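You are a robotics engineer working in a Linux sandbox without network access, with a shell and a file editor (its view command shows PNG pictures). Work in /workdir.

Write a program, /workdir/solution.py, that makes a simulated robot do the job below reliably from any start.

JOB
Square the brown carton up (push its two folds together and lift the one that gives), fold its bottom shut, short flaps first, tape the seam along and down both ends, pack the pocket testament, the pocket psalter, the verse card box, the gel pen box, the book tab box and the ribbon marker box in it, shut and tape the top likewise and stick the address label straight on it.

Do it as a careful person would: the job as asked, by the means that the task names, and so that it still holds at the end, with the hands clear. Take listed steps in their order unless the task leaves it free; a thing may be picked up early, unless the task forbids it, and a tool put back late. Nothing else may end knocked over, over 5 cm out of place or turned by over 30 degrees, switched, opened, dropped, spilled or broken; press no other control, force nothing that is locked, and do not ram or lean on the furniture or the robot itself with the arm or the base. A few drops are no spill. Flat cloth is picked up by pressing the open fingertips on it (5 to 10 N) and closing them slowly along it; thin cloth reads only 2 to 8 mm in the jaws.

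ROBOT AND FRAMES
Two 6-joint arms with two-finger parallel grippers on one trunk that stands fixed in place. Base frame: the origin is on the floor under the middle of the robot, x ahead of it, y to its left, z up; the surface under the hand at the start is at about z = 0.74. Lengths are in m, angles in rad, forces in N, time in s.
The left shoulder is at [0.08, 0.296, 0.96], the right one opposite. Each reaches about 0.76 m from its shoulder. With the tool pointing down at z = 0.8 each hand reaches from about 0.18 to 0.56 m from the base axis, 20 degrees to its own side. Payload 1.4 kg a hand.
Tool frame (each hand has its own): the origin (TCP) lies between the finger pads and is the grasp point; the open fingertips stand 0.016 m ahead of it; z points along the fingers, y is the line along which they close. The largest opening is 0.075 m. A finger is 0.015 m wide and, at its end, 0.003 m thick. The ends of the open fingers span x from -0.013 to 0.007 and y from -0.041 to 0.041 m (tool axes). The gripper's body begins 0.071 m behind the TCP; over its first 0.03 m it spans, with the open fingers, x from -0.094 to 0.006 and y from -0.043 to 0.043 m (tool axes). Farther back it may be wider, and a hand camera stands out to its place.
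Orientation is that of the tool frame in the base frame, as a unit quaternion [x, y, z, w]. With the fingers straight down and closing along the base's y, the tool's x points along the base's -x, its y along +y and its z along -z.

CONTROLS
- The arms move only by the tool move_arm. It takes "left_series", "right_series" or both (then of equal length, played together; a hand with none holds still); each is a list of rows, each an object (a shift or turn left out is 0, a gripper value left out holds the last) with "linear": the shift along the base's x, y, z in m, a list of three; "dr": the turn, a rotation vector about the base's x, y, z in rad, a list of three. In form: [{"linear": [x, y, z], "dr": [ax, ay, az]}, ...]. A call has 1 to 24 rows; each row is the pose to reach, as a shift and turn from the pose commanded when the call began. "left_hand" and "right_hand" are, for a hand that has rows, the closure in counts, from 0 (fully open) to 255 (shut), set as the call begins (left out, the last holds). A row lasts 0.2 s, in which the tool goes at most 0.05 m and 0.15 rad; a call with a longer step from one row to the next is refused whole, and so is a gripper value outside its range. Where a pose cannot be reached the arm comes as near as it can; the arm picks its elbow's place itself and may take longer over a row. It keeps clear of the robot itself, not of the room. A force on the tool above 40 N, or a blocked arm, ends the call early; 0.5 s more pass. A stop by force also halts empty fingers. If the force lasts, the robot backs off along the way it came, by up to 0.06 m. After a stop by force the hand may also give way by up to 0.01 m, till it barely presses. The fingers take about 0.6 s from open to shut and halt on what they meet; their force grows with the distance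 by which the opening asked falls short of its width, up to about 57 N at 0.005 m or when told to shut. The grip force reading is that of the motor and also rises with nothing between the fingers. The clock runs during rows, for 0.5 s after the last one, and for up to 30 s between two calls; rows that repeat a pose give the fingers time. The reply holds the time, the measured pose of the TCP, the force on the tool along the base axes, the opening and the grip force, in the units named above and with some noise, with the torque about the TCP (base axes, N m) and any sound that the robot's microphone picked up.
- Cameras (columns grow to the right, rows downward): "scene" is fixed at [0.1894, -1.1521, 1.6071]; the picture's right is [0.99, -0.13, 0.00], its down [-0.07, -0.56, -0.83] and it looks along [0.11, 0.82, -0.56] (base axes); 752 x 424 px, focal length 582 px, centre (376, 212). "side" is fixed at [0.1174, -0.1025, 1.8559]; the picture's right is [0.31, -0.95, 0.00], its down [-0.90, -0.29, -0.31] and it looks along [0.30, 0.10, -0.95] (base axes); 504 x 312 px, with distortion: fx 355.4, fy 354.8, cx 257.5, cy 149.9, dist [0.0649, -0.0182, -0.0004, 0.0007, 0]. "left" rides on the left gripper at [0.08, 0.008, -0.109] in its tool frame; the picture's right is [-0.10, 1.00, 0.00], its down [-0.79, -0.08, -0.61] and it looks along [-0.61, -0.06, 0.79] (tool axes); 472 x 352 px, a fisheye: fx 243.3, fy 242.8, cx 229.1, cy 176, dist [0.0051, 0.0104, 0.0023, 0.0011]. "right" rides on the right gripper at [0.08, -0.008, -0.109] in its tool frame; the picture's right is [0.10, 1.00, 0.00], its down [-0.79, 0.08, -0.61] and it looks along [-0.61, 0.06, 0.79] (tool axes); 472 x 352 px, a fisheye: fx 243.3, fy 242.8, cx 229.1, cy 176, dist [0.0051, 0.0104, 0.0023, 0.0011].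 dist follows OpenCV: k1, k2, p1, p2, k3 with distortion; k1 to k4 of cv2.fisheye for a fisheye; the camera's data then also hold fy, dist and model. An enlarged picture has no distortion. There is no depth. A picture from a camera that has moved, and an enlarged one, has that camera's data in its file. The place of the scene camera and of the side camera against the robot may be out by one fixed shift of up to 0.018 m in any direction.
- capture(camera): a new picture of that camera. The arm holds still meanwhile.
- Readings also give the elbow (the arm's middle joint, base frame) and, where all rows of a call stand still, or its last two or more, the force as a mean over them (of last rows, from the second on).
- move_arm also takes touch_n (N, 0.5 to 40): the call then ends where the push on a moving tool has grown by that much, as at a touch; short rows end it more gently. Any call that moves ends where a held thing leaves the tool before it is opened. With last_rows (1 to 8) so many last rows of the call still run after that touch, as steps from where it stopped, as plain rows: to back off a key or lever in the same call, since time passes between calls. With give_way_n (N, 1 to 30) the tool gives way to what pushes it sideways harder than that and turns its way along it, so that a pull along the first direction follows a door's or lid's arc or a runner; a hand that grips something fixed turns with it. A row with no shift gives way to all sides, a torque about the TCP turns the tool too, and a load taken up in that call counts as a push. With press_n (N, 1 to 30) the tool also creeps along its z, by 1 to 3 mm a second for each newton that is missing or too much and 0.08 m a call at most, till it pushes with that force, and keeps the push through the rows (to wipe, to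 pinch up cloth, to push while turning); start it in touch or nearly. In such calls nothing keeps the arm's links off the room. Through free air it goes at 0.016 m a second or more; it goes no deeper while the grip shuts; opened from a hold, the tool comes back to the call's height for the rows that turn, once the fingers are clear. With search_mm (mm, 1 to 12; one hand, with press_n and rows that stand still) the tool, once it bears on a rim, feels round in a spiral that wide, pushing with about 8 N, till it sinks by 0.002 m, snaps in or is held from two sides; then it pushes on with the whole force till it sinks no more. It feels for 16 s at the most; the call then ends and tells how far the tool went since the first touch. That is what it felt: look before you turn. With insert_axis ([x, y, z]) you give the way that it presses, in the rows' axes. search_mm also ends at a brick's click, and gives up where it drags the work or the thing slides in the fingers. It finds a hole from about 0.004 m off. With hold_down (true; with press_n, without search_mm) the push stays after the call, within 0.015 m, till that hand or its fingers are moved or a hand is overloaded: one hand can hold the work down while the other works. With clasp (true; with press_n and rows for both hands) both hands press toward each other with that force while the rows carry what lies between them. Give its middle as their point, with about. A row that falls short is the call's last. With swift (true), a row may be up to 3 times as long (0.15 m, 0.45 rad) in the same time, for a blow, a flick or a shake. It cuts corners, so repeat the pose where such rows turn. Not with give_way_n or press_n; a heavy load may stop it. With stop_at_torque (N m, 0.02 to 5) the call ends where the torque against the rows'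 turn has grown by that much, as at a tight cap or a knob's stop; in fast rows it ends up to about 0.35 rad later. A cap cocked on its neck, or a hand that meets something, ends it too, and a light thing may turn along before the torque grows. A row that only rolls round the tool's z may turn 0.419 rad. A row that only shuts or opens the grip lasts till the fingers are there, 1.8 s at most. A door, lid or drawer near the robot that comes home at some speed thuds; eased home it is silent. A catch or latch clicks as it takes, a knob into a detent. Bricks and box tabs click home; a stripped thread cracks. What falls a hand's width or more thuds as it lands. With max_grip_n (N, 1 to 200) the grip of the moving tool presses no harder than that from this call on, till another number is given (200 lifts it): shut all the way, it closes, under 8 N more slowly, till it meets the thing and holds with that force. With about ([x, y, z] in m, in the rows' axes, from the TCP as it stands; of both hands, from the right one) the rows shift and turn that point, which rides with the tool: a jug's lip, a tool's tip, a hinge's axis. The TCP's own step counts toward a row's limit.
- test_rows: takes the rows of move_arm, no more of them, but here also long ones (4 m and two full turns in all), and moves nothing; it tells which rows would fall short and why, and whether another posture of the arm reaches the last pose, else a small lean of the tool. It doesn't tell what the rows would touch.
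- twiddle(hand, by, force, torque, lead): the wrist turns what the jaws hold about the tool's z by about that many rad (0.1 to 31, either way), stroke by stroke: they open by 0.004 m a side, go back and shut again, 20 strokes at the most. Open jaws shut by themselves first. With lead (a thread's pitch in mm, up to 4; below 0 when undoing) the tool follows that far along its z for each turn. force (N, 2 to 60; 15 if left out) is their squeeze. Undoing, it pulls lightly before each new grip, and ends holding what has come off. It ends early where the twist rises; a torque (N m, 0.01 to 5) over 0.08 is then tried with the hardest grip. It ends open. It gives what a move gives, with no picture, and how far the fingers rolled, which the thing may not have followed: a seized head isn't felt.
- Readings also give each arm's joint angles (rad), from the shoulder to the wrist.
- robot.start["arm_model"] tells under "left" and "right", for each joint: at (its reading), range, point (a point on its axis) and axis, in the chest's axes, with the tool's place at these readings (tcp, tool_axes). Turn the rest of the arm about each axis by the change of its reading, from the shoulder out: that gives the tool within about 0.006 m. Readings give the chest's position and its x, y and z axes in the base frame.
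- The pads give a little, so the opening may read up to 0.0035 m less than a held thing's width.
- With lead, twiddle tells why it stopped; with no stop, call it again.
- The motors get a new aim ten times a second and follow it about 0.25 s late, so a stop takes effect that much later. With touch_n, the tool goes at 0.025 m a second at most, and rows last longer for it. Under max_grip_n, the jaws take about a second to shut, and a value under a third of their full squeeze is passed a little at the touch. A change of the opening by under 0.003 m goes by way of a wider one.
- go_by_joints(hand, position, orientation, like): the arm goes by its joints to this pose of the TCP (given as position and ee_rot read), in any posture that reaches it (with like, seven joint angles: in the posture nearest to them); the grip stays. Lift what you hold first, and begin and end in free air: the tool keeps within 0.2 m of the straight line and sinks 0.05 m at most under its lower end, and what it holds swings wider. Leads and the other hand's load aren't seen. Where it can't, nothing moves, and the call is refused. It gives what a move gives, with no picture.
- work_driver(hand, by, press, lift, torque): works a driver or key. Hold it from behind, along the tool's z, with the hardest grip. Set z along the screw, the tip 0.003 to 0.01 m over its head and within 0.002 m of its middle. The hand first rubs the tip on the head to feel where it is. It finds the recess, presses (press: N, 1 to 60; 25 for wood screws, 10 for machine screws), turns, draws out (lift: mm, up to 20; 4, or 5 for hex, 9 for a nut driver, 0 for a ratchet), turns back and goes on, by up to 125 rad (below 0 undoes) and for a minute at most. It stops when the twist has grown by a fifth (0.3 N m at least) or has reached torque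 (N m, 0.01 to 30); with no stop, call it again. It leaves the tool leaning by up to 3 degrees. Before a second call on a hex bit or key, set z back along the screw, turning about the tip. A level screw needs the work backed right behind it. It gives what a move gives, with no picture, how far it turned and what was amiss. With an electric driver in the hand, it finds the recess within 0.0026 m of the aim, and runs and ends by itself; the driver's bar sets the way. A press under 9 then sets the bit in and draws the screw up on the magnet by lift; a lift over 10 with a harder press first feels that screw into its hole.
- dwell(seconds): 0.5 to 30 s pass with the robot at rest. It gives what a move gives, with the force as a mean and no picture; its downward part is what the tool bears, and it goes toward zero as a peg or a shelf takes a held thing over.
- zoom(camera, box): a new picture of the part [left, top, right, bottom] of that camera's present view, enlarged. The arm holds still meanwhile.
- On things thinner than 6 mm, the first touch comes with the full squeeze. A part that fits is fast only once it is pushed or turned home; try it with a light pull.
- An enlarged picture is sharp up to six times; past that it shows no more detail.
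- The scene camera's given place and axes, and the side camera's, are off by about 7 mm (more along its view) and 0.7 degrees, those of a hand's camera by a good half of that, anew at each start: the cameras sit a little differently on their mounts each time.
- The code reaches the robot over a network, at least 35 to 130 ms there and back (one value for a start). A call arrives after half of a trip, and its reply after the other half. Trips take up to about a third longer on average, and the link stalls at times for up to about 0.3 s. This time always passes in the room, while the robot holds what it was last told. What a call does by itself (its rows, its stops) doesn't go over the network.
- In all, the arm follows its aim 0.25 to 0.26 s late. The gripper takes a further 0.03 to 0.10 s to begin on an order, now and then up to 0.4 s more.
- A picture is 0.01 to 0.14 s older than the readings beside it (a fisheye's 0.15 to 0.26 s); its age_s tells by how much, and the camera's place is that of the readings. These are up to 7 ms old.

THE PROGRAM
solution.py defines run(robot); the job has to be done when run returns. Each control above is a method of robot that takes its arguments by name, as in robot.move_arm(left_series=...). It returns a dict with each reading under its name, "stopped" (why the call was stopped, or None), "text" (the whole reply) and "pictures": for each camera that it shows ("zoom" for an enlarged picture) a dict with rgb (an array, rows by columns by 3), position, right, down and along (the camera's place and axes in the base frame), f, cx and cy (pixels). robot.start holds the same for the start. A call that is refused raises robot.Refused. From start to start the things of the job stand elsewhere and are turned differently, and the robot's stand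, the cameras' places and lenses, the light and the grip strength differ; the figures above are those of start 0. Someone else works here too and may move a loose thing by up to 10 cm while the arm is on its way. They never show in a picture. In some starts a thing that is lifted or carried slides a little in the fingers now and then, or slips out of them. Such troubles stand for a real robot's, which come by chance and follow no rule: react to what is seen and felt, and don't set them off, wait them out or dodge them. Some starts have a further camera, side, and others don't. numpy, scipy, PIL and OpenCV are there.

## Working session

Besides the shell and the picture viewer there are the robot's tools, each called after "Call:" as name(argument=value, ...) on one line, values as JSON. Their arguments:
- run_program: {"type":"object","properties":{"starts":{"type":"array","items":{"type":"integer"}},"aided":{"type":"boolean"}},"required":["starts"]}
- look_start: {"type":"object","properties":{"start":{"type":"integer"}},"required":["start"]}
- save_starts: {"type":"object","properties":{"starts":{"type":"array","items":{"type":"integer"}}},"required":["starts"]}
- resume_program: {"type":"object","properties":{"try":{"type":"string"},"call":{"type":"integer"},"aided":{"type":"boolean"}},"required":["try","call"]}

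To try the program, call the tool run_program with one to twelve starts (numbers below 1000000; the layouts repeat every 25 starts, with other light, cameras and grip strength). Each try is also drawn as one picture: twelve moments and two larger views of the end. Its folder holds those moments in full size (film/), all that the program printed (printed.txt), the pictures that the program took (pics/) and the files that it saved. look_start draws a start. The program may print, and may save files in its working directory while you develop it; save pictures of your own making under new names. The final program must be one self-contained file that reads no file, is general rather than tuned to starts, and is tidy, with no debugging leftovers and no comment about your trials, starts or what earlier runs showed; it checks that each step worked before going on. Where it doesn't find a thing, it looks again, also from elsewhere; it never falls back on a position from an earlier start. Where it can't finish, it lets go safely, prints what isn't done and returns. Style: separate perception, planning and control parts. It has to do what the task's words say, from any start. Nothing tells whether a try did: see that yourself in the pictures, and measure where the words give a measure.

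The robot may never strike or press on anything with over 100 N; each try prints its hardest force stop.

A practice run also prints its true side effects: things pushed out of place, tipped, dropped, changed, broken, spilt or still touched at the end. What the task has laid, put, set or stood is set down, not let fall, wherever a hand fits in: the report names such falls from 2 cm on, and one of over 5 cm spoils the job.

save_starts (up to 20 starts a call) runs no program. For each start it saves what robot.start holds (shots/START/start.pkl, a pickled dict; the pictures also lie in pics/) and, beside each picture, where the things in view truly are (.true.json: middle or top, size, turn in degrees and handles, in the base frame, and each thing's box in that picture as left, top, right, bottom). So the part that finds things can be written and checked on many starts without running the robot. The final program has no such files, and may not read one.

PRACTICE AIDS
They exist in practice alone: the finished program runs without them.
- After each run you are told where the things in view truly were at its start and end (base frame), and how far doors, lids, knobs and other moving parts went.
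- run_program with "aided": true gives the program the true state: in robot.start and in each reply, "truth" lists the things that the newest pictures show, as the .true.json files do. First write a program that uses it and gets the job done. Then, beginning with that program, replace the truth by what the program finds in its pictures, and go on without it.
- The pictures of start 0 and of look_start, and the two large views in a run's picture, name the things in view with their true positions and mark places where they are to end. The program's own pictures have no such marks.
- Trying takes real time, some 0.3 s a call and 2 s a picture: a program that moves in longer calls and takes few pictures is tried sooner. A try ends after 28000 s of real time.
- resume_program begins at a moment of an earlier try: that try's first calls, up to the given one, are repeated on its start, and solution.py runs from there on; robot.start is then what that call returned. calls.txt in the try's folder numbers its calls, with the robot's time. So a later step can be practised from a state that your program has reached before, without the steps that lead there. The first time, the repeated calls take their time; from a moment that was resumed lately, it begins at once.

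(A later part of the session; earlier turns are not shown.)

```bash
cd /workdir; cat src/70_job.py
```

```text
# ======================================================================================
# The job
# ======================================================================================

SWIVEL_GRIP = 12        # so light that the gun's handle turns between the pads
LIGHT_GRIP = 20


class Job:
    """The steps of the job. Each does what is left of it, so that it can be tried again."""

    TRIES = 6
    TIDY = "put the tape gun back"      # the one step without which the others can go on

    def __init__(self, robot):
        self.world = World()
        self.control = Control(robot, self.world)
        self.scout = Scout(self.control)
        self.setbacks = 0               # in the present step
        self.views = []                 # of the carton, after the latest work on it
        self.bare = set()               # the parts of the upper end that still need tape
        self.item = None                # the name of the item that is being packed
        self.item_grip = None           # the left tool in the frame of the item that it holds
        self.pinch = None               # the arguments of label_grip, while the label is held
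        self.way_back = None            # the moves that lead to where the held thing belongs

    def steps(self):
        goods = [("pack the goods", self.pack)] * len(ITEMS)
        tidy = (self.TIDY, self.return_gun)
        return [("find the things", self.scout.survey), ("square the carton", self.square),
                ("stand it bottom up", partial(self.tumble, 1)), ("fold the bottom", self.fold),
                ("tape the bottom", self.tape), tidy, ("stand it upright", partial(self.tumble, 3)), *goods,
                ("fold the top", self.fold), ("tape the top", self.tape), tidy,
                ("lay the label on", self.lay_label), ("press the label on", self.press_label)]

    def attempt(self, name, step):
        """Whether the step has worked, at once or after some setbacks."""
        for self.setbacks in range(self.TRIES):
            try:
                if self.scout.unsettled:
                    self.scout.find_carton()
                step()
                return True
            except Setback as setback:
                print(f"{name}: {setback}")
                self.recover()
        return False

    def recover(self):
        """After a setback, note what has slipped out of the fingers, and get clear."""
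        world, control = self.world, self.control
        control.wait(1)
        for hand in [hand for hand in world.load if control.width(hand) < 0.01 and self.pinch is None]:
            x, y, _ = place(control.tool(hand), all_corners(world.load[hand])).mean(0)
            self.way_back = None
            if hand == "left":
                world.items[self.item], self.item_grip = on_table(x, y), None
            else:
                world.gun = on_table(x, y, heading(world.gun_home)) @ at(0.14, -0.05, GUN_HALF_WIDTH)
                world.hold = None
            with suppress(Setback):
                control.release(hand, FULL_OPENING)
        if world.hold is not None:
            with suppress(Setback):
                control.grip("right")
        control.withdraw()

    def approach(self, find, planner, solids):
        """Go to a manoeuvre's start, anew if the thing was moved meanwhile; gives plan and moves."""
        plan = planner(self.world)
        moves = self.control.begin(plan)
        if not self.scout.stayed(solids, plan.moves["hover"].paths):
            find()
            plan = planner(self.world)
            moves = self.control.begin(plan)
        return plan, moves

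    def put_back(self):
        """Set the held thing down where it belongs."""
        over, down = self.way_back
        self.control.go(over)
        self.control.play(down)
        self.control.release(*down.paths, min(self.control.width(*down.paths) + 0.025, FULL_OPENING))
        self.way_back = None
        self.control.play(over)

    def give_up(self):
        """Put down what the hands hold, and take them away."""
        if self.world.hold is not None:
            self.attempt(self.TIDY, self.return_gun)
        if self.way_back:
            self.attempt("set down what is held", lambda: self.way_back and self.put_back())
        if self.world.carton:
            with suppress(Setback):
                self.control.stand_back()

    # ---- the carton ----

    def approach_carton(self, planner):
        return self.approach(self.scout.find_carton, planner, self.world.carton.solids())

    @contextmanager
    def watching(self, wanted, *others):
        """Whatever comes of the work on the carton, see afterwards in which state it is."""
        before = self.world.carton
        try:
            yield
            self.world.carton = wanted
        except Setback as setback:
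            print(setback)
            self.recover()
        self.views = self.scout.find_carton(wanted, before, *others)

    def square(self):
        world, control = self.world, self.control
        if self.setbacks:
            self.scout.find_gun()       # the carton may have pushed it
        if world.carton.wall < 12:
            squeeze, height = min(20 + 3 * self.setbacks, 27), (0.008, 0.006, 0.0095)[self.setbacks % 3]
            _, moves = self.approach_carton(partial(plan_crack, squeeze=squeeze, height=height))
            with self.watching(Carton(place_to_open(world), wall=23)):
                control.play(*moves.values())
            require(world.carton.wall >= 12, "the fold has not given")
        plan, moves = self.approach_carton(plan_raise)
        ground = on_table(origin(world.carton.ground)[0], plan.values["y"])
        with self.watching(Carton(ground, wall=85), Carton(ground, wall=55)):
            control.play(*moves.values())
        require(world.carton.wall > 77, "the walls have sprung back")

    def carry(self, tumbles):
        world = self.world
        plan, moves = self.approach_carton(partial(plan_carry, tumbles=tumbles))
        wanted = replace(world.carton, ground=destination(plan), tumbles=world.carton.tumbles + tumbles, wall=90)
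        skewed = [replace(state, ground=state.ground @ Rz(skew), wall=90 - skew)
                  for state in (wanted, world.carton) for skew in (-22, 22) if state.loose]
        with self.watching(wanted, *skewed):
            self.control.play(*moves.values())
        require(world.carton.tumbles == wanted.tumbles, "the carton has not turned")

    def tumble(self, tumbles):
        world = self.world
        if world.carton.tumbles == 0 and world.carton.wall < 77:
            if abs(heading(world.carton.ground)) > 25:
                self.carry(0)
            self.square()
        while world.carton.tumbles < tumbles:
            self.carry(1)
        for _ in range(3):
            skew = 90 - world.carton.wall
            if abs(skew) < 5 or not world.carton.loose:
                return
            plan, moves = self.approach_carton(partial(plan_true_up, overshoot=np.clip(1.5 * skew, -15, 20)))
            with self.watching(replace(world.carton, ground=destination(plan), wall=90)):
                self.control.play(*moves.values())
        require(abs(90 - world.carton.wall) < 7, "the carton is out of square")

    def seat(self):
        """Bring the carton back to the work place if it has wandered off."""
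        if not self.world.load and not at_work_place(self.world):
            self.carry(0)

    def fold(self):
        world, control = self.world, self.control
        self.seat()
        long_flaps_up = max(world.carton.upper_flaps[:2]) < 25
        moves = self.approach_carton(plan_short_flaps)[1] if long_flaps_up else {}
        unpin = moves.pop("unpin", None)
        states = [world.carton.with_upper_flaps(near, far, 86, 86) for near in (ROOF, 0) for far in (ROOF, 0)]
        with self.watching(*states):
            control.play(*moves.values())
            world.carton = states[-1]
            hover, *moves = plan_long_flaps(world).moves.values()
            if unpin:
                control.go(hover.of("left"))
                control.play(*(replace(move.of("left"), rest=0) for move in moves[:3]), unpin)
                control.go(hover.of("right"))
                control.play(*(move.of("right") for move in moves[:3]), *moves[3:])
            else:
                control.go(hover)
                control.play(*moves)
        require(min(world.carton.upper_flaps) > 25, "a flap still stands up")
        self.bare = {"left end", "seam", "right end"}

    # ---- the tape ----

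    def tape(self):
        world, scout = self.world, self.scout
        if self.bare and world.hold is None:
            if not self.gun_is_home():
                self.fetch_gun()
            self.seat()
            self.take_gun()
        if "right end" in self.bare or (self.bare and not self.flaps_are_held()):
            self.lay(plan_tack)
            self.bare.discard("right end")
        if self.bare:
            self.lay(plan_strip)
            self.bare = scout.bare_parts(self.views)
        if not self.bare:
            if world.hold is not None:
                self.put_gun()
            views = scout.find_carton()
            views.append(scout.look("right", origin(world.carton.mouth @ at(y=-END_WALL)), 0.12, 0.3, 58, 42))
            self.bare = scout.bare_parts(views) - {"left end"}
        require(not self.bare, f"no tape is seen on: {', '.join(self.bare)}")

    def gun_is_home(self):
        if self.world.gun is None:
            return False
        offset = inverse(self.world.gun_home @ shift(GUN_BALANCE)) @ self.world.gun @ shift(GUN_BALANCE)
        return norm(origin(offset)) < 0.035 and abs(heading(offset)) < 20 and offset[2, 2] > cos(15)

    def return_gun(self):
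        if self.world.hold is not None:
            self.put_gun()
        if not self.gun_is_home():
            self.fetch_gun()
        require(self.gun_is_home(), "the tape gun is not in its place")

    def fetch_gun(self):
        world, control, scout = self.world, self.control, self.scout
        if "right" not in world.load:
            scout.find_gun()
            if self.gun_is_home():
                return
            _, moves = self.approach(scout.find_gun, plan_fetch_gun, gun_solids(world.gun))
            control.play(moves["lower"])
            control.grasp("right", 200, GUN_HANDLE_THICKNESS)
            world.load["right"], world.gun = gun_solids(inverse(world.tool("right")) @ world.gun), None
            self.way_back = moves["over"], moves["land"]
            control.play(moves["lift"])
        try:
            self.put_back()
        finally:
            world.gun = None if self.way_back else world.gun_home
        scout.find_gun()

    def take_gun(self):
        world, control, scout = self.world, self.control, self.scout
        left_at_home = self.gun_is_home()
        scout.find_gun()
        _, moves = self.approach(scout.find_gun, plan_take_gun, gun_solids(world.gun))
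        if left_at_home and not self.gun_is_home():
            world.gun_home = world.gun      # someone else has given it a new place
        control.play(moves["lower"])
        control.grasp("right", SWIVEL_GRIP, GUN_HANDLE_THICKNESS)
        world.hold_gun((work_pitch(world) - 4, 0, 0))
        control.play(moves["swivel"])
        control.grip("right")
        control.play(moves["lift"])

    def lay(self, planner):
        world, control = self.world, self.control
        self.scout.find_hold()
        control.stand_back("right")
        plan, moves = self.approach_carton(planner)
        states = [world.carton.with_upper_flaps(near, far, 90, 90)
                  for near, far in ((90, 90), (90, 75), (75, 90), (75, 75), (ROOF + 5, ROOF + 5))]
        with self.watching(*states):
            control.play(moves.pop("hold"))
            world.carton, control.sounds = states[0], ""
            control.go(moves["near"])
            control.play(*moves.values(), plan.moves["hover"])
            require("rip" in control.sounds, "no tape has come off the roll")
            control.play(*control.begin(plan_strip_end(world)).values())
        require(world.hold is not None, "the tape gun has slipped out of the hand")
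        require(self.flaps_are_held(), "the tape does not hold the flaps")

    def flaps_are_held(self):
        return min(self.world.carton.upper_flaps[:2]) > 85

    def put_gun(self):
        world, control = self.world, self.control
        with suppress(Setback):
            self.scout.find_hold()
            control.stand_back("left")
        moves = control.begin(plan_put_gun(world))
        control.play(moves["land"])
        control.grip("right", SWIVEL_GRIP)
        control.play(moves["swivel"])
        control.release("right", 0.05)
        world.gun, world.hold = world.gun_home, None
        control.play(moves["free"])
        self.scout.find_gun()

    # ---- the goods and the label ----

    def pack(self):
        world, control, scout = self.world, self.control, self.scout
        if self.item is None:
            self.seat()
            self.item = next_item(world)
        elif self.item_grip is None:
            scout.find_carton()
            scout.find_packed(self.item)
        name = self.item
        if name not in world.packed:
            if self.item_grip is None:
                self.draw_near(name)
                self.pick(name)
            plan, berth = plan_stow(world, name, self.item_grip)
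            moves = control.begin(plan)
            control.play(moves["enter"], moves["land"])
            control.release("left", moves["free"].opening["left"])
            self.item_grip = self.way_back = None
            world.items[name] = world.carton.ground @ at(y=0.25)        # until it is seen inside
            control.play(moves["free"])
            require(scout.find_packed(name, berth), f"the {name} is not to be seen in the carton")
            scout.find_carton()
        self.item = None

    def draw_near(self, name):
        world, control = self.world, self.control
        self.scout.find_item(name)
        for _ in range(4):
            if within_reach(world, name):
                return
            goal = drag_goal(world, name)
            require(goal is not None, f"there is no way to bring the {name} within reach")
            control.play(*control.begin(plan_drag(world, name, goal)).values())
            world.items[name] = goal
            self.scout.find_item(name)

    def pick(self, name):
        world, control = self.world, self.control
        control.begin(plan_pick(world, name))
        require(self.scout.sights(name), f"the {name} is no longer where it was")
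        plan = plan_pick(world, name)
        over, down = Move(plan.moves["hover"].paths), control.begin(plan)["lower"]
        control.play(down)
        control.grasp("left", LIGHT_GRIP, ITEMS[name][1])
        self.item_grip, self.way_back = item_grip(name, plan.values["pitch"], 0), (over, down)
        del world.items[name]
        world.load["left"] = item_solids(name, inverse(self.item_grip))
        control.play(over)

    def lay_label(self):
        world, control, scout = self.world, self.control, self.scout
        if self.pinch is None:
            if self.setbacks and scout.label_on_carton() is not None:
                return
            self.seat()
            self.peel_label()
        pinch = scout.find_pinch(self.pinch)
        if pinch is None:
            scout.find_label()
            self.pinch = self.way_back = None
            control.release("right", FULL_OPENING)
            raise Setback("the label has stayed on its feeder")
        self.pinch, world.load["right"] = pinch, label_solids(inverse(label_grip(*pinch)))
        lay, pin, *let_go = control.begin(plan_label(world, pinch)).values()
        control.play(lay, pin)
        self.pinch = self.way_back = None
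        del world.load["right"]
        control.play(*let_go)

    def peel_label(self):
        world, control, scout = self.world, self.control, self.scout
        scout.find_label()
        plan, moves = self.approach(scout.find_label, plan_peel, label_solids(world.feeder))
        control.play(moves["enter"])
        control.grip("right", LIGHT_GRIP)
        self.pinch = np.array([plan.values["yaw"], 0, 0])
        self.way_back = (Move({"right": at(z=0.1) @ world.tool("right")}), Move({"right": world.tool("right")}, 0.01))
        world.load["right"] = label_solids(inverse(label_grip(*self.pinch)))
        control.play(moves["peel"])

    def press_label(self):
        world, control, scout = self.world, self.control, self.scout
        label = scout.label_on_carton()
        require(label is not None, "the label is not to be seen on the carton")
        control.play(*control.begin(plan_dab(world, label)).values())
        label = scout.label_on_carton()
        scout.find_carton()
        require(label is not None, "the label has not stayed on the carton")
        require(abs(heading(inverse(world.carton.mouth @ Rz(90)) @ label)) < 8, "the label lies askew")


def run(robot):
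    job, undone = Job(robot), []
    for name, step in job.steps():
        if set(undone) - {job.TIDY} or job.world.load or not job.attempt(name, step):
            undone.append(name)
    if not undone:
        print("The carton is packed, taped and labelled.")
        return
    job.give_up()
    print("Not done: " + "; ".join(dict.fromkeys(undone)))
    print("Not packed: " + (", ".join(name for name in ITEMS if name not in job.world.packed) or "nothing"))
```

```bash
cd /workdir; cat src/52_plan_carton.py src/60_control.py
```

```text
# ======================================================================================
# Planning: squaring, tumbling and shutting the carton
# ======================================================================================

WORK_X, WORK_Y = (0.385, 0.385, 0.40, 0.43), -0.05      # the best place, by the carton's tumbles
LEFT_FOLD, RIGHT_FOLD = 0.114, -0.256
CLASP, LIGHT_CLASP = 11.0, 8.0      # the lighter one cannot buckle the carton while it is open
STEEPEST_CONE = 38                  # at more, the fingers' slippery struts bear on the wall, not their tips
FLAP_PUSH = 9.5
FLANKS = {"left": (-0.69, 0.17, -0.7), "right": (0, -0.15, -0.99)}     # in the tool frame
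ROOF = 48                           # the angle at which folded long flaps come to rest
OVERFOLD = 153                      # a flap bent this far springs back to level


def wall_corner(angle):
    """Where the right fold is (y, z) when the short walls stand at that angle."""
    return -0.108 - 0.15 * cos(angle), 0.003 + 0.15 * sin(angle)


def brace(ground, pitch, y=LEFT_FOLD, z=0.0, lean=33):
    """The left hand's shut fingers, set on the table against the left fold."""
    return ground @ at(0, y, z + 0.005 * sin(pitch)) @ Rx(-lean) @ Ry(-pitch) @ DOWN @ at(y=0.002) @ FROM_TIP


def prop(ground, pitch, y, z, lean=-5):
    """The right hand's shut fingers against the right fold."""
    return ground @ at(0, y, z + 0.005 * abs(sin(pitch))) @ Rx(lean) @ Ry(-pitch) @ DOWN @ at(y=-0.003) @ FROM_TIP


def place_to_open(world):
    """Where the flat carton can rise past the robot's stand: where it is, or else the best place to slide to."""
    start, middle = world.carton.ground, at(y=(LEFT_FOLD + RIGHT_FOLD) / 2)
    board = Solid(middle, vec(LONG_HINGE + FLAP, (LEFT_FOLD - RIGHT_FOLD) / 2, 0.01))
    fingers = [Solid(at(0.03, y, 0.02), vec(0.05, 0.02, 0.02)) for y in (LEFT_FOLD, RIGHT_FOLD)]

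    def can_rise(ground):
        return gaps(all_corners(Carton(ground, wall=30).solids()), 0, STAND).min() > 0.012

    def merit(goal):
        clearance = sliding_gaps(world, "carton", [board, *fingers], start, goal)
        return np.minimum(clearance, 0.02).mean() - 0.02 * norm(origin(goal) - origin(start))

    straight = start @ middle @ Rz(-heading(start)) @ inverse(middle)
    places = (at(x, y) @ straight for x in np.arange(0, 0.1, 0.01) for y in np.arange(-0.05, 0.051, 0.01))
    return start if can_rise(start) else max(filter(can_rise, places), key=merit, default=start)


def plan_crack(world, squeeze, height):
    """Push the folds together with that force while lifting the right one; then work the creases.

    The flat carton gives only to a push at the height of its hinges. So the fingertips feel for
    the table first, and the right hand leans onto its tip as soon as it is clear of the tape gun.
    """
    start, goal, (left, right) = world.carton.ground, place_to_open(world), world.arms.values()
    work = dict(touch=("table",), ignore=("carton",))
    felt = dict(feel=dict.fromkeys(HANDS), **work)
    angle = np.r_[20:76:5, 70:29:-10]
    fold_y, fold_z = wall_corner(angle)
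    flat, lifted = (RIGHT_FOLD, height), (RIGHT_FOLD + 0.002, height + 0.04, [-5, 20, 20])
    arc = (fold_y, fold_z + height - 0.01, np.interp(angle, [20, 75], [20, 10]))
    creasing = np.r_[np.interp(angle[:12], [22, 32, 52], [squeeze, 13, 5]), [1] * 5]

    def build(left_pitch, right_pitch, left_x, right_x, gap):
        def tips(ground, left_place, right_place):
            return {"left": brace(ground @ at(left_x), left_pitch, *left_place),
                    "right": prop(ground @ at(right_x), right_pitch, *right_place)}

        def beside(left_z, right_z):
            return tips(start, (LEFT_FOLD + 0.009, left_z, 15), (RIGHT_FOLD - gap, right_z))

        def pushing(ground, right_place, force, left_z=0.001):
            force = np.asarray(force, float)
            left_tool, right_tool = tips(ground, (LEFT_FOLD, np.full(force.shape, left_z)), right_place).values()
            push = unit(origin(left_tool @ shift(TIP)) - origin(right_tool @ shift(TIP))) * force[..., None]
            return {"left": left.pressing(left_tool, -push * (1, 1, 0) - vec(z=np.minimum(force, 2))),
                    "right": right.pressing(right_tool, push)}

        table = {hand: tip_contact(tool, vec(z=1), 0.008) for hand, tool in beside(0, 0).items()}
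        folds = {hand: tip_contact(tool, start[:3, 1], 0.013) for hand, tool in pushing(start, flat, 0).items()}
        return {"hover": Move(beside(0.05, 0.05), opening=dict.fromkeys(HANDS, 0.0)),
                "lower": Move(beside(0.008, 0.008), 0.02, **work),
                "feel": Move(beside(-0.002, -0.001), 0.004, 1, feel=table, **work),
                "rise": Move(beside(0.004, height), **felt),
                "meet": Move(pushing(start, flat, 0, 0.004), 0.004, **felt),
                "brace": Move(pushing(start, flat, 0), 0.004, 1, **felt),
                "load": Move(pushing(start, flat, 7), 0.008, feel=folds, **work),
                "slide": Move(pushing(blend(start, goal, np.linspace(0, 1, 4)), flat, [7] * 4), 0.008, **felt),
                "lift": Move(pushing(goal, lifted, [9, 9, squeeze]), 0.008, 1, **felt),
                "crease": Move(pushing(goal, arc, creasing), 0.014, **felt),
                "free": Move(tips(goal, ([0.118, 0.125], np.array([0.005, 0.05]), 25),
                                  (fold_y[-1] - 0.015, fold_z[-1] + np.array([0, 0.05]), 18)), **work)}

    return Planner(world).tune(build, left_pitch=(0, 0, 12), right_pitch=(0, -10, 20),
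                               left_x=(0, -0.03, 0.025), right_x=(0, -0.03, 0.025), gap=(0.017, 0.012, 0.018))


def plan_raise(world):
    """Straddle the lifted fold and carry it past upright, so that it springs back square."""
    start, (left, right) = world.carton.ground, world.arms.values()
    first = world.carton.wall
    work = dict(touch=("table",), ignore=("carton",))

    def build(y, left_pitch, right_pitch, lean):
        end = on_table(start[0, 3], y)

        def fork(ground, angle, roll, lift=0.0, back=0.0):
            fold_y, fold_z = wall_corner(angle)
            return (ground @ at(0, fold_y + 0.043 - back, fold_z + 0.002 + lift) @ Rx(roll) @ Ry(-right_pitch)
                    @ DOWN @ at(-0.004, -0.025) @ FROM_TIP)

        def over(angle, down, sideways=0.0):
            tool = fork(end, angle, np.interp(angle, [100, 135], [25, 10]))
            return {"right": right.pressing(tool, vec(0, sideways, -down))}

        up = np.linspace(first, 100, 24)
        ground = blend(start, end, np.interp(up, [55, 92], [0, 1]))
        lift = np.interp(up, [45, 55, 92, 100], [0, 0.008, 0.008, 0])
        push = rotate(ground, vec(y=np.interp(up, [30, 50, 90], [2, 6, 4])))
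        lead = fork(ground, up, 25, 0.005 + lift, np.interp(up, [60, 90], [-0.008, 0]))
        follow = brace(ground, left_pitch, z=lift, lean=np.interp(up, [55, 85], [lean, 33]))
        both = {"left": left.pressing(follow, -push), "right": right.pressing(lead, push)}
        half = np.searchsorted(up, 50)
        on, back = np.arange(103, 137, 3), np.arange(135, 89, -5)
        return {"hover": Move({"left": brace(start, left_pitch, 0.125, 0.05, lean),
                               "right": fork(start, first, 25, 0.04, 0.02)},
                              opening={"left": 0.0, "right": 0.05}, **work),
                "lower": Move({"left": brace(start, left_pitch, z=0.012, lean=lean),
                               "right": fork(start, first, 25, 0.005, 0.02)}, 0.02, **work),
                "brace": Move({"left": brace(start, left_pitch, lean=lean)}, 0.004, **work),
                "catch": Move({hand: way[:half + 1] for hand, way in both.items()}, 0.01, **work,
                              feel={"right": tip_contact(lead[half], start[:3, 1], 0.012)}),
                "raise": Move({hand: way[half:] for hand, way in both.items()}, 0.01, 1, **work),
                "pin": Move(over(101, 13, 2.5), 0.005, 1, **work),
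                "clear": Move({"left": at(0, [0.015, 0.05, 0.16], [0.015, 0.1, 0.14])
                               @ brace(end, left_pitch)}, **work),
                "over": Move(over(on, np.interp(on, [100, 135], [13, 10]),
                                  np.interp(on, [100, 120], [2.5, 0])), 0.012, 22, **work),
                "back": Move(over(back, np.interp(back, [90, 135], [1, 5])), 0.015, **work),
                "free": Move({"right": at(0, [-0.02, -0.1], 0.045) @ over(90, 0)["right"]}, 0.015, **work)}

    low, high = world.zone[3] - 0.08, world.zone[3] - 0.01
    return Planner(world).tune(build, y=(np.clip(WORK_Y, low + 0.02, high - 0.02), low, high),
                               left_pitch=(0, 0, 25), right_pitch=(10, 5, 25), lean=(30, 15, 33))


def work_place(world, tumbles):
    """The ranges of x, y and yaw in which the hands and the tape gun reach all of the carton."""
    slack = np.array([0, -1, 1]) * (1 if tumbles % 2 else 3)
    x = np.clip(np.clip(WORK_X[tumbles], *world.zone[:2]) + 0.015 * slack, *world.zone[:2])
    y = np.clip(np.clip(WORK_Y, *world.zone[2:]) + (0, 0.015, 0.03) * slack, *world.zone[2:])
    return dict(x=x, y=y, yaw=np.interp(y[0], [-0.12, -0.05, 0.03], [1, 4, 8.5]) + 3 * slack)


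def destination(plan):
    return on_table(*(plan.values[key] for key in ("x", "y", "yaw")))


def at_work_place(world):
    ground = world.carton.ground
    ranges = np.array(list(work_place(world, world.carton.tumbles).values()))
    now = np.r_[origin(ground)[:2], heading(ground)]
    return np.all(np.abs(now - np.clip(now, ranges[:, 1], ranges[:, 2])) < (0.018, 0.025, 5))


def plan_carry(world, tumbles):
    """Clasp the carton by its short walls and bring it to the work place, close over the table.

    tumbles: 1 to give it a quarter turn on the way, top away from the robot, else 0.
    """
    carton = world.carton
    clasp = LIGHT_CLASP if carton.loose else CLASP + len(world.packed)
    top_edge = SHORT_HINGE if carton.tumbles % 2 else HALF_WIDTH
    work = dict(ignore=("carton", "packed"))
    felt = dict(feel=dict.fromkeys(HANDS), **work)

    def build(x, y, yaw, margin, nearer, spread, left_dip, right_dip, left_cone, right_cone, cone_gain, ease):
        goal = replace(carton, ground=on_table(x, y, yaw), tumbles=carton.tumbles + tumbles)
        grasps = {"left": (left_dip, left_cone), "right": (right_dip, right_cone)}
        spot = at(-nearer, 0, top_edge - margin - spread / 2 * max(abs(cos(left_dip)), abs(cos(right_dip))))

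        def body(share):
            return blend(carton.middle, goal.middle, share) @ Ry(90 * (carton.tumbles + tumbles * share))

        def hands(share, gap=0.0, force=0.0, lift=0.0, steeper=0.0):
            share, paths = np.asarray(share, float), {}
            skew = (90 - carton.wall) * np.maximum(1 - 3 * share, 0)
            for hand, (dip, cone) in grasps.items():
                s, cone = SIDE[hand], np.minimum(cone + cone_gain * share, STEEPEST_CONE) + steeper
                wall = (at(z=lift) @ body(share) @ at(0, s * HALF_LENGTH, -HALF_WIDTH) @ Rx(skew)
                        @ at(0, s * (BOARD / 2 + np.asarray(gap)), HALF_WIDTH) @ Ry(-90 * carton.tumbles))
                tool = wall @ spot @ Ry(dip - 90) @ Rx(s * (cone - 90)) @ Rz(90 * s) @ DOWN @ at(-0.006) @ FROM_TIP
                paths[hand] = world.arms[hand].pressing(tool, rotate(body(share), vec(y=-s * np.asarray(force))))
            return paths

        share = np.linspace(0, 1, 7)
        swept = place(body(share) @ inverse(body(0)), all_corners(carton.solids()))
        lift = TABLE + 0.012 + 0.006 * tumbles - swept[..., 2].min(1)
        walls = {hand: tip_contact(tool, rotate(carton.ground, vec(y=1))) for hand, tool in hands(0).items()}
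        return {"hover": Move(hands(0, 0.03, lift=0.02), opening=dict.fromkeys(HANDS, spread)),
                "near": Move(hands(0, 0.012), 0.02, **work),
                "clasp": Move(hands([0, 0], force=[0, clasp]), 0.006, 1, feel=walls, **work),
                "turn": Move(hands(share, force=clasp, lift=lift), 0.015, **felt),
                "land": Move(hands(1, force=clasp, lift=-0.001, steeper=ease), 0.004, 1, **felt),
                "free": Move(hands([1, 1], [0.009, 0.018], lift=[0.006, 0.035], steeper=ease), 0.012, **work)}

    return Planner(world).tune(
        build, 400, **work_place(world, carton.tumbles + tumbles),
        margin=(0.55 * top_edge, 0.023, 0.66 * top_edge), nearer=(0.022 * (carton.tumbles == 2), -0.012, 0.03),
        spread=(0.052, 0.04, 0.057), left_dip=(38, 10, 65), right_dip=(28, 10, 65),
        left_cone=(34, 22, STEEPEST_CONE), right_cone=(34, 22, STEEPEST_CONE), cone_gain=(2 * tumbles, -10, 15),
        ease=(0, 0, 9))


def plan_true_up(world, overshoot):
    """Pinch the upright short flaps of the skewed carton, and bend it past square for a while."""
    carton = world.carton
    walls = np.r_[np.linspace(carton.wall, 90 + overshoot, 6), 90 + overshoot / 2, 90]
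    work = dict(ignore=("carton",))

    def build(x, y, yaw, swing, left_pitch, right_pitch, left_x, right_x):
        def corner(wall):
            return HALF_WIDTH * vec(-sin(wall), cos(wall))

        start = carton.middle @ at(-HALF_WIDTH) @ shift(-corner(carton.wall))
        goal = replace(carton, ground=on_table(x, y, yaw - swing * (walls - 90))).middle
        middle = path(blend(start, goal[5], np.linspace(0, 1, 6)), goal[6:])
        ways = {hand: middle @ shift(corner(walls) + vec(y=SIDE[hand] * HALF_LENGTH)) @ Rz(walls - 90)
                @ at(HALF_WIDTH + along, 0, SHORT_HINGE + FLAP - 0.016) @ Ry(-pitch) @ DOWN
                for hand, pitch, along in (("left", left_pitch, left_x), ("right", right_pitch, right_x))}

        def hands(part, lift=0.0):
            return {hand: at(z=lift) @ way[part] for hand, way in ways.items()}

        return {"hover": Move(hands(0, 0.055), opening=dict.fromkeys(HANDS, 0.05)),
                "lower": Move(hands(0), 0.02, 1, touch=("carton",)),
                "pinch": Move(hands(0), rest=5, opening=dict.fromkeys(HANDS, 0.0), **work),
                "bend": Move(hands(slice(6)), 0.01, 15, **work),
                "back": Move(hands(slice(6, 8)), 0.01, **work),
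                "open": Move(hands(7), rest=3, opening=dict.fromkeys(HANDS, 0.05), **work),
                "free": Move(hands(7, 0.055), 0.02, **work)}

    return Planner(world).tune(build, **work_place(world, 1), swing=(0.7, 0, 1), left_pitch=(20, 0, 38),
                               right_pitch=(20, 0, 38), left_x=(0, -0.035, 0.035), right_x=(0, -0.035, 0.035))


def on_short_flap(world, hand, angle, force=0.0, x=-0.015, radius=0.05, attitude=None):
    """A fingertip on the outside of the short flap on the hand's side."""
    s, angle, middle = SIDE[hand], np.asarray(angle, float), world.carton.middle
    along, out = vec(0, -s * sin(angle), cos(angle)), vec(0, s * cos(angle), sin(angle))
    spot = vec(x, s * HALF_LENGTH, SHORT_HINGE) + radius * along + 0.003 * out
    if attitude is None:
        attitude = Rx(-s * np.interp(angle, [0, 110, OVERFOLD], [42, 24, 8])) @ Ry(-11)
    push = -rotate(middle, out) * (np.clip(angle / 30, 0, 1) * force)[..., None]
    return world.arms[hand].pressing(middle @ shift(spot) @ attitude @ DOWN @ FROM_TIP, push)


def plan_short_flaps(world):
    """Fold the short flaps in.

    A short flap stays level only if it is bent far into the carton. Over the goods there is no
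    room for that, so there the right one is pinned down until the near flap covers it.
    """
    work = dict(ignore=("carton", "packed"))
    left, right = (partial(on_short_flap, world, hand) for hand in HANDS)
    fold, bend, back = np.linspace(-5, 108, 10), np.linspace(117, OVERFOLD, 5), [130, 110, 90, 90]
    out = at(z=[0, 0, 0, 0.105])

    def build(pin_x, pin_lean):
        moves = {"hover": Move({"left": at(y=0.03) @ left(0), "right": at(y=-0.03) @ right(0)},
                               opening=dict.fromkeys(HANDS, 0.0)),
                 "fold": Move({"left": left(fold, 3.5), "right": right(fold, 3.5)}, 0.01, **work)}
        if not world.packed:
            return {**moves,
                    "bend": Move({"left": left(bend, 3.5), "right": right(bend, 3.5)}, 0.012, 25, **work),
                    "out": Move({"left": out @ left(back), "right": out @ right(back)}, 0.03, **work)}
        pin = partial(right, x=pin_x, radius=0.055, attitude=Rx(pin_lean) @ Ry(-5) @ Rz(90))
        return {**moves,
                "bend": Move({"left": left(bend, 3.5)}, 0.012, 25, **work),
                "out": Move({"left": out @ left(back), "right": at(z=[0, 0, 0.04, 0.08]) @ right([80, 55, 55, 55])},
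                            0.03, **work),
                "turn": Move({"right": at(z=[0.08, 0]) @ pin(52)}, **work),
                "pin": Move({"right": pin([70, 90, 109, 109], [0, 2, 3, 12])}, 0.012, **work),
                "unpin": Move({"right": at(z=[0.01, 0.06, 0.125]) @ pin(109)}, 0.02, **work)}

    return Planner(world).tune(build, 30, pin_x=(0.028, 0.02, 0.04), pin_lean=(25, 12, 38))


def on_long_flap(world, hand, y, attitude, angle, force=0.0):
    """The left fingers on the near long flap, or the right ones on the far one.

    Two fingertips that face each other leave the empty carton in place. A lone one would slide
    down its flap, so there a slanted flank bears on the free edge until the tip takes over.
    """
    s, angle, middle = SIDE[hand], np.asarray(angle, float), world.carton.middle
    along, out = vec(s * sin(angle), 0, cos(angle)), vec(-s * cos(angle), 0, sin(angle))
    tip, steep = (FLAP - 0.019) * along + 0.004 * out, angle
    if world.packed:
        flank = unit(rotate(attitude, FLANKS[hand]) * (1, 0, 1))
        overlap = np.interp(angle, [0, 25], [0.032, 0.022])[..., None]
        tip = FLAP * along - overlap * flank + vec(-s * 0.004, 0, 0.003)
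        tip += out * np.maximum(0.003 - (tip * out).sum(-1, keepdims=True), 0)
        steep = np.maximum(np.degrees(np.arccos(flank[..., 2])) - 8, angle)
    push = vec(s * cos(steep), 0, -sin(steep)) * (np.clip(angle / 18, 0, 1) * force)[..., None]
    tool = middle @ at(-s * HALF_WIDTH, y, LONG_HINGE) @ shift(tip) @ attitude @ FROM_TIP
    return world.arms[hand].pressing(tool, rotate(middle, push))


def plan_long_flaps(world):
    """Fold the long flaps down; they spring back to lean toward each other like a roof."""
    work = dict(ignore=("carton", "packed"))
    near_y, far_y = (0.012, -0.025) if world.packed else (0.004, -0.004)

    def build(near_pitch, near_lean, far_pitch, far_lean):
        def hands(angle, force=0.0, lift=0.0):
            pitch = np.maximum(near_pitch, np.interp(angle, [45, 72, 90], [0, 18, 42]))
            near = on_long_flap(world, "left", near_y, Rx(-near_lean) @ Ry(-pitch) @ DOWN, angle, force)
            far = on_long_flap(world, "right", far_y, Rx(far_lean) @ Ry(-far_pitch) @ DOWN, angle, force)
            return {"left": at(z=lift) @ near, "right": at(z=lift) @ far}

        return {"hover": Move(hands(-14, lift=0.045), opening=dict.fromkeys(HANDS, 0.0)),
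                "lower": Move(hands(-14), 0.015, **work),
                "fold": Move(hands(np.linspace(0, 90, 11), FLAP_PUSH), 0.008, **work),
                "press": Move(hands(90, FLAP_PUSH + 5), 0.008, 20, **work),
                "free": Move(hands([75, 60, 45, 35, 35], lift=[0, 0, 0, 0.01, 0.06]), 0.015, **work)}

    near_pitch, far_pitch = ((3, -3, 9), (32, 26, 38)) if world.packed else ((42, 38, 50), (-12, -20, 6))
    return Planner(world).tune(build, 100, near_pitch=near_pitch, near_lean=(46, 38, 54),
                               far_pitch=far_pitch, far_lean=(52, 42, 60))
# ======================================================================================
# Control
# ======================================================================================

def shortfall(lines, last_row):
    """The line of a reply that tells of rows out of reach, unless they only cut a small corner."""
    for line in lines:
        short = re.search(r"(\d+) \(.*short by ([\d.]+) m", line)
        if "out of reach" in line and not (short and int(short[1]) < last_row and float(short[2]) < 0.015):
            return line
    return None


class Control:
    """Plays moves on the robot and keeps the latest readings."""

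    ROWS = 24
    LEAST_ROOM = -0.7       # the covering balls are this much more cautious than need be

    def __init__(self, robot, world):
        self.robot, self.world = robot, world
        self.reply = robot.start
        self.sounds = ""
        for hand in HANDS:
            world.aim[hand] = self.reading(hand)

    def reading(self, hand):
        return tool_reading(self.reply, hand)

    def tool(self, hand):
        """Where the tool truly is, as far as the readings tell."""
        return self.world.arms[hand].true(self.reading(hand))

    def width(self, hand):
        return self.reply[f"{hand}_gripper_width"]

    def wait(self, seconds):
        self.reply = self.robot.dwell(seconds=seconds)

    def zoom(self, hand, box):
        self.wait(0.5)      # pictures lag behind the readings
        return self.robot.zoom(camera=hand, box=box)["pictures"]["zoom"]

    def play(self, *moves, **options):
        """Play moves one after the other; a stop or a row that falls short is a setback.

        A hand's moves are shifted to where it last felt the surface that it presses on; the shift
        fades when it leaves the surface.
        """
        trim = dict.fromkeys(HANDS, vec())
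        for move in moves:
            trim.update({hand: trim[hand] / 2 for hand in move.paths if hand not in move.feel})
            self.follow(replace(move, paths={h: shift(trim[h]) @ poses for h, poses in move.paths.items()}), options)
            for hand, contact in move.feel.items():
                if contact:
                    off = place(self.tool(hand), [contact.point])[0] - contact.spot
                    require(abs(off @ contact.normal) < contact.slack, f"the {hand} hand has missed its contact")
                    trim[hand] = trim[hand] + (off - trim[hand]) @ contact.normal * contact.normal

    def follow(self, move, options):
        arms, aim = self.world.arms, self.world.aim
        spin = min(0.13, 0.04 + 3 * move.step)
        true = subdivide({hand: path(self.world.tool(hand), poses)
                          for hand, poses in move.paths.items()}, move.step, spin)
        rows = subdivide({hand: path(aim[hand], arms[hand].reading(poses[1:]))
                          for hand, poses in true.items()}, 0.048, 0.145)
        rows = {hand: path(poses[1:], *[poses[-1]] * move.rest) for hand, poses in rows.items()}
        self.world.opening.update(move.opening)
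        closures = {f"{hand}_hand": int(round(255 * (1 - opening / FULL_OPENING)))
                    for hand, opening in move.opening.items()}
        for first in range(0, max(map(len, rows.values())), self.ROWS):
            batch = {hand: poses[first:first + self.ROWS] for hand, poses in rows.items()}
            self.send(batch, {**closures, **options})

    def send(self, rows, options):
        series = {}
        for hand, poses in rows.items():
            steps = zip(*difference(self.world.aim[hand], poses))
            series[f"{hand}_series"] = [{"linear": move.tolist(), "dr": spin.tolist()}
                                        for move, spin in steps]
        try:
            self.reply = self.robot.move_arm(**series, **options)
        except self.robot.Refused as refusal:
            raise Setback(refusal) from refusal
        lines = self.reply["text"].splitlines()
        self.sounds += "".join(line for line in lines if line.startswith("heard:"))
        trouble = self.reply["stopped"] or shortfall(lines, min(len(np.unique(p, axis=0)) for p in rows.values()))
        for hand, poses in rows.items():
            self.world.aim[hand] = self.reading(hand) if trouble else poses[-1]
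        if trouble:
            raise Setback(trouble)

    def grip(self, hand, force=200):
        """Shut the fingers with at most that force; gives the width of what they hold."""
        still = Move({hand: self.world.tool(hand)}, rest=5, opening={hand: 0.0})
        self.play(still, max_grip_n=force)
        self.world.opening[hand] = self.width(hand)
        return self.width(hand)

    def grasp(self, hand, force, width):
        """Grip a thing of that width; if it is missed, open again."""
        if abs(self.grip(hand, force) - width) > 0.006:
            self.release(hand, min(width + 0.03, FULL_OPENING))
            raise Setback("the fingers have missed")

    def release(self, hand, opening):
        self.world.load.pop(hand, None)
        self.play(Move({hand: self.world.tool(hand)}, rest=2, opening={hand: opening}), max_grip_n=200)

    def go(self, move):
        """Bring the hands to the poses of a move, one after the other, through free air."""
        waiting = list(move.paths)
        for rounds_left in (1, 0):
            for hand in list(waiting):
                own = move.of(hand)
                way = Planner(self.world).route(hand, path(own.paths[hand])[0], own.opening.get(hand, 0))
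                if way is not None:
                    self.play(Move({hand: way}, 0.048, opening=own.opening))
                    waiting.remove(hand)
            require(not waiting or (rounds_left and len(waiting) < len(move.paths)), "a hand has no free way")

    def begin(self, plan):
        """Go to the start of a manoeuvre; gives its other moves."""
        require(plan.room > self.LEAST_ROOM, "there is no room for the hands")
        moves = dict(plan.moves)
        self.go(moves.pop("hover"))
        return moves

    def stand_back(self, *hands):
        for hand in hands or HANDS:
            self.begin(plan_stand_back(self.world, hand))

    def withdraw(self):
        """After a setback, draw each hand that is near something back and up."""
        for hand in HANDS:
            tool = self.world.tool(hand)
            if Planner(self.world).clearance(hand) < 0.03:
                back = tool @ at(z=0 if hand in self.world.load else -0.03)
                with suppress(Setback):
                    self.play(Move({hand: at(z=[0.01, 0.07]) @ back}, 0.015))
            self.renew_aim(hand)

    def renew_aim(self, hand):
        """Rows count from the commanded pose, which is not known after a stop; so command it outright."""
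        aim = self.world.aim[hand]
        try:
            self.reply = self.robot.go_by_joints(
                hand=hand, position=origin(aim).tolist(), like=list(self.reply[f"{hand}_joint angles"]),
                orientation=Rotation.from_matrix(aim[:3, :3]).as_quat().tolist())
        except self.robot.Refused:
            self.world.aim[hand] = self.reading(hand)
```

```bash
cd /workdir; cat src/50_planning.py
```

```text
# ======================================================================================
# Planning: clearances, routes and the tuning of manoeuvres
# ======================================================================================

# A point of the tool that bears on a surface, the spot where it is expected, the surface's normal,
# and how far along that the surface may be from the spot.
Contact = namedtuple("Contact", "point spot normal slack", defaults=(0.033,))


def tip_contact(tool, normal, slack=0.033):
    return Contact(TIP, place(tool, [TIP])[0], normal, slack)


@dataclass
class Move:
    """Paths of one or both hands, played together."""

    paths: dict
    step: float = 0.04                                  # the longest shift in one row
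    rest: int = 0                                       # rows of standing still at the end
    opening: dict = field(default_factory=dict)         # set as the move begins
    touch: tuple = ()                                   # what fingertips and load may touch
    ignore: tuple = ()                                  # what moves along, or is gone by then
    feel: dict = field(default_factory=dict)            # pressing hands -> the Contact at the end, or None

    def of(self, hand):
        """One hand's share of the move."""
        return replace(self, paths={hand: self.paths[hand]},
                       opening={h: width for h, width in self.opening.items() if h == hand})


def gaps(centres, radii, solids):
    """The clearance between balls (... x n x 3) and the nearest solid."""
    nearest = np.full(centres.shape[:-1], 1.0)
    for solid in solids:
        local = np.abs((centres - origin(solid.pose)) @ solid.pose[:3, :3])
        if solid.form == "drum":
            local = vec(np.hypot(local[..., 0], local[..., 1]), 0, local[..., 2])
        beyond = local - solid.half
        nearest = np.minimum(nearest, norm(np.maximum(beyond, 0)) + np.minimum(beyond.max(-1), 0))
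    return nearest - radii


def ball_gaps(a, a_radii, b, b_radii):
    squares = (a * a).sum(-1)[..., None] + (b * b).sum(-1)[..., None, :]
    distances = np.sqrt(np.maximum(squares - 2 * a @ np.swapaxes(b, -1, -2), 0))
    return (distances - a_radii[:, None] - b_radii).min((-1, -2))


def filling_balls(solids):
    centres, radii = [np.zeros((0, 3))], []
    for solid in solids:
        radius = max(solid.half.min(), 0.01)
        spans = np.maximum(solid.half - radius, 0) * (0.8 if solid.form == "drum" else 1.0)
        axes = [np.linspace(-span, span, 1 + int(np.ceil(span / radius / 1.5))) for span in spans]
        grid = np.stack(np.meshgrid(*axes), -1).reshape(-1, 3)
        centres.append(place(solid.pose, grid))
        radii += [radius] * len(grid)
    return np.concatenate(centres), np.array(radii)


def sliding_gaps(world, name, solids, start, goal):
    """The clearance of a thing, given by its solids in its own frame, on its way over the table."""
    others = [s for key, group in world.obstacles().items() if key not in (name, "table") for s in group]
    balls, radii = filling_balls(solids)
    return gaps(place(blend(start, goal, np.linspace(0, 1, 12)), balls), radii, others).min(1)


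class Planner:
    """Rates moves by their room: 1 or more is comfortable, under 0 collides or is out of reach."""

    JOINT_ROOM, FREE_ROOM, WORK_ROOM, ARM_ROOM, SELF_ROOM = 0.1, 0.02, 0.008, 0.05, 0.02

    def __init__(self, world):
        self.world = world
        self.obstacles = world.obstacles()
        self.loads = {hand: filling_balls(world.load.get(hand, ())) for hand in HANDS}
        self.tools = {hand: world.tool(hand) for hand in HANDS}
        self.random = np.random.default_rng(0)

    def rooms(self, move, tools, opening):
        """The room of each pose (columns) in each respect (rows)."""
        near = [s for name, group in self.obstacles.items() for s in group
                if name in move.touch and name not in move.ignore]
        far = [s for name, group in self.obstacles.items() for s in group
               if name not in move.touch + move.ignore]
        rows, true, nominal = [], [], []
        for hand, arm in self.world.arms.items():
            poses = path(move.paths.get(hand, tools[hand]))
            q, joint_room = arm.posture(poses)
            load, load_radii = self.loads[hand]
            balls = np.concatenate([arm.balls(q, opening[hand]), place(poses, load)], 1)
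            radii = np.r_[BALL_RADIUS, load_radii]
            true += [balls, radii]
            nominal += [arm.balls(q, opening[hand], true=False), BALL_RADIUS]
            if hand in move.paths:
                held = np.arange(len(BALL_RADIUS), len(radii))
                whole, body, limb, tool = ((balls[:, part], radii[part]) for part in (
                    np.r_[MOVING_BALLS, held], BODY_BALLS, LIMB_BALLS, np.r_[TOOL_BALLS, held]))
                free = np.c_[gaps(*whole, far + STAND), gaps(*nominal[-2:], STAND)[:, MOVING_BALLS]]
                rows += [joint_room / self.JOINT_ROOM, free.min(-1) / self.FREE_ROOM,
                         gaps(*body, near).min(-1) / self.WORK_ROOM,
                         ball_gaps(*limb, *tool) / self.SELF_ROOM]
        return np.array(rows + [np.minimum(ball_gaps(*true), ball_gaps(*nominal)) / self.ARM_ROOM])

    def clearance(self, hand):
        """How far the arm and its load are now from the nearest thing."""
        return self.rooms(Move({hand: self.tools[hand]}), self.tools, self.world.opening)[1, 0] * self.FREE_ROOM

    def rate(self, moves):
        """The least room of a manoeuvre, and a cost that sums up what is lacking."""
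        tools, opening = dict(self.tools), dict(self.world.opening)
        least = []
        for move in moves.values():
            opening.update(move.opening)
            least += list(self.rooms(move, tools, opening).min(1))
            tools.update({hand: path(poses)[-1] for hand, poses in move.paths.items()})
        return min(least), (np.maximum(1 - np.array(least), 0) ** 2).sum()

    def descend(self, rate, starts, spread, low, high, rounds):
        """Random descent on the cost until the room is comfortable; gives room and argument."""
        room, cost, best = min(((*rate(x), x) for x in starts), key=lambda result: result[1])
        for _ in range(rounds):
            if room >= 0.95:
                break
            chosen = self.random.random(len(best)) < max(0.4, 1.5 / len(best))
            size = 10 ** self.random.uniform(-1.3, 0)
            x = np.clip(best + size * chosen * self.random.normal(0, spread, len(best)), low, high)
            result = rate(x)
            if result[1] < cost:
                (room, cost), best = result, x
        return room, best

    def tune(self, build, rounds=250, **ranges):
        """The manoeuvre build(**values) with most room; ranges are (preferred, low, high)."""
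        preferred, low, high = np.array(list(ranges.values()), float).T

        def rate(x):
            room, cost = self.rate(build(**dict(zip(ranges, x))))
            return room, cost + 0.3 * (((x - preferred) / (high - low)) ** 2).sum()

        room, best = self.descend(rate, [preferred], (high - low) / 2, low, high, rounds)
        values = dict(zip(ranges, best))
        return Plan(room, values, build(**values))

    def route(self, hand, goal, opening):
        """A path through free air from where the hand is to the goal, or None."""
        arm = self.world.arms[hand]
        first, last = arm.posture(path(self.tools[hand], goal))[0]
        opening = {**self.world.opening, hand: max(opening, self.world.opening[hand])}
        ends = self.rooms(Move({hand: path(self.tools[hand], goal)}), self.tools, opening)

        def through(vias):
            corners = np.vstack([first, vias.reshape(2, 6), last])
            marks = np.r_[0, np.cumsum(np.abs(np.diff(corners, axis=0) * LEVERS).max(1) + 1e-6)]
            along = np.linspace(0, marks[-1], 2 + int(marks[-1] / 0.02))
            q = np.stack([np.interp(along, marks, joint) for joint in corners.T], 1)
            return arm.tool(q, sag=0.0), along

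        def rate(vias):
            poses, along = through(vias)
            # Close to the ends no more room is asked for than the ends themselves have.
            asked = np.minimum(ends[:, :1] + 6 * along, ends[:, 1:] + 6 * (along[-1] - along))
            room = self.rooms(Move({hand: poses}), self.tools, opening) + 1 - np.minimum(asked, 1)
            return room.min(), (np.maximum(1 - room, 0) ** 2).sum() + along[-1]

        straight = np.linspace(first, last, 4)[1:3]
        starts = [(straight + lift * RAISE).ravel() for lift in (0, 0.2, 0.4, 0.7)]
        low, high = np.tile(JOINT_LOW + 0.1, 2), np.tile(JOINT_HIGH - 0.1, 2)
        room, vias = self.descend(rate, np.clip(starts, low, high), 0.6, low, high, 500)
        return through(vias)[0][1:] if room > 0.4 else None


Plan = namedtuple("Plan", "room values moves")
LEVERS = np.array([0.45, 0.45, 0.35, 0.25, 0.2, 0.15])      # how far a joint's turn moves the hand
RAISE = np.array([0, -1.0, 0, 0, 0, 0])                     # the joint motion that lifts the hand

GAZE = at(0.08, 0, -0.109) @ Ry(-17)        # the middle of what a hand's camera sees past the fingers


def bearing(world, hand, target):
    """The direction, as a yaw, in which a point lies from an arm's foot."""
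    outward = target - origin(world.arms[hand].foot)
    return np.degrees(np.arctan2(outward[1], outward[0]))


def plan_look(world, hand, target, distance, tilt, swing=0.0, roll=0.0):
    """Aim a hand's camera at a point, tilted from the vertical and swung out of the arm's plane."""
    facing = shift(target) @ Rz(bearing(world, hand, target))
    opening = {} if hand in world.load else {hand: FULL_OPENING}

    def build(distance, tilt, swing, roll):
        gaze = facing @ Rz(swing) @ Ry(-tilt) @ DOWN @ at(z=-distance) @ Rz(roll)
        return {"hover": Move({hand: gaze @ inverse(GAZE)}, opening=opening)}

    return Planner(world).tune(build, distance=(distance, distance - 0.06, distance + 0.1),
                               tilt=(tilt, tilt - 35, tilt + 35), swing=(swing, swing - 35, swing + 35),
                               roll=(roll, roll - 30, roll + 30))


def plan_stand_back(world, hand):
    """Take a hand away from the carton; an empty one faces it from there."""
    if hand == "right" and world.hold is not None:
        return plan_show_gun(world, -0.27, 0.03)
    return plan_look(world, hand, origin(world.carton.middle), 0.42, 48, 15 * (hand == "right"))


# Distance, tilt, swing and roll of the left hand's looks at the flat carton that together
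# reveal the arm's errors; the right hand's are their mirror images.
CALIBRATION_LOOKS = ((0.27, 55, -50, 0), (0.3, 30, -25, 30), (0.27, 55, 0, 30), (0.35, 45, 25, 60),
                     (0.27, 55, -25, -60), (0.27, 45, -25, -90), (0.27, 45, 0, -30),
                     (0.27, 45, 50, -60), (0.27, 30, 75, -30))
```

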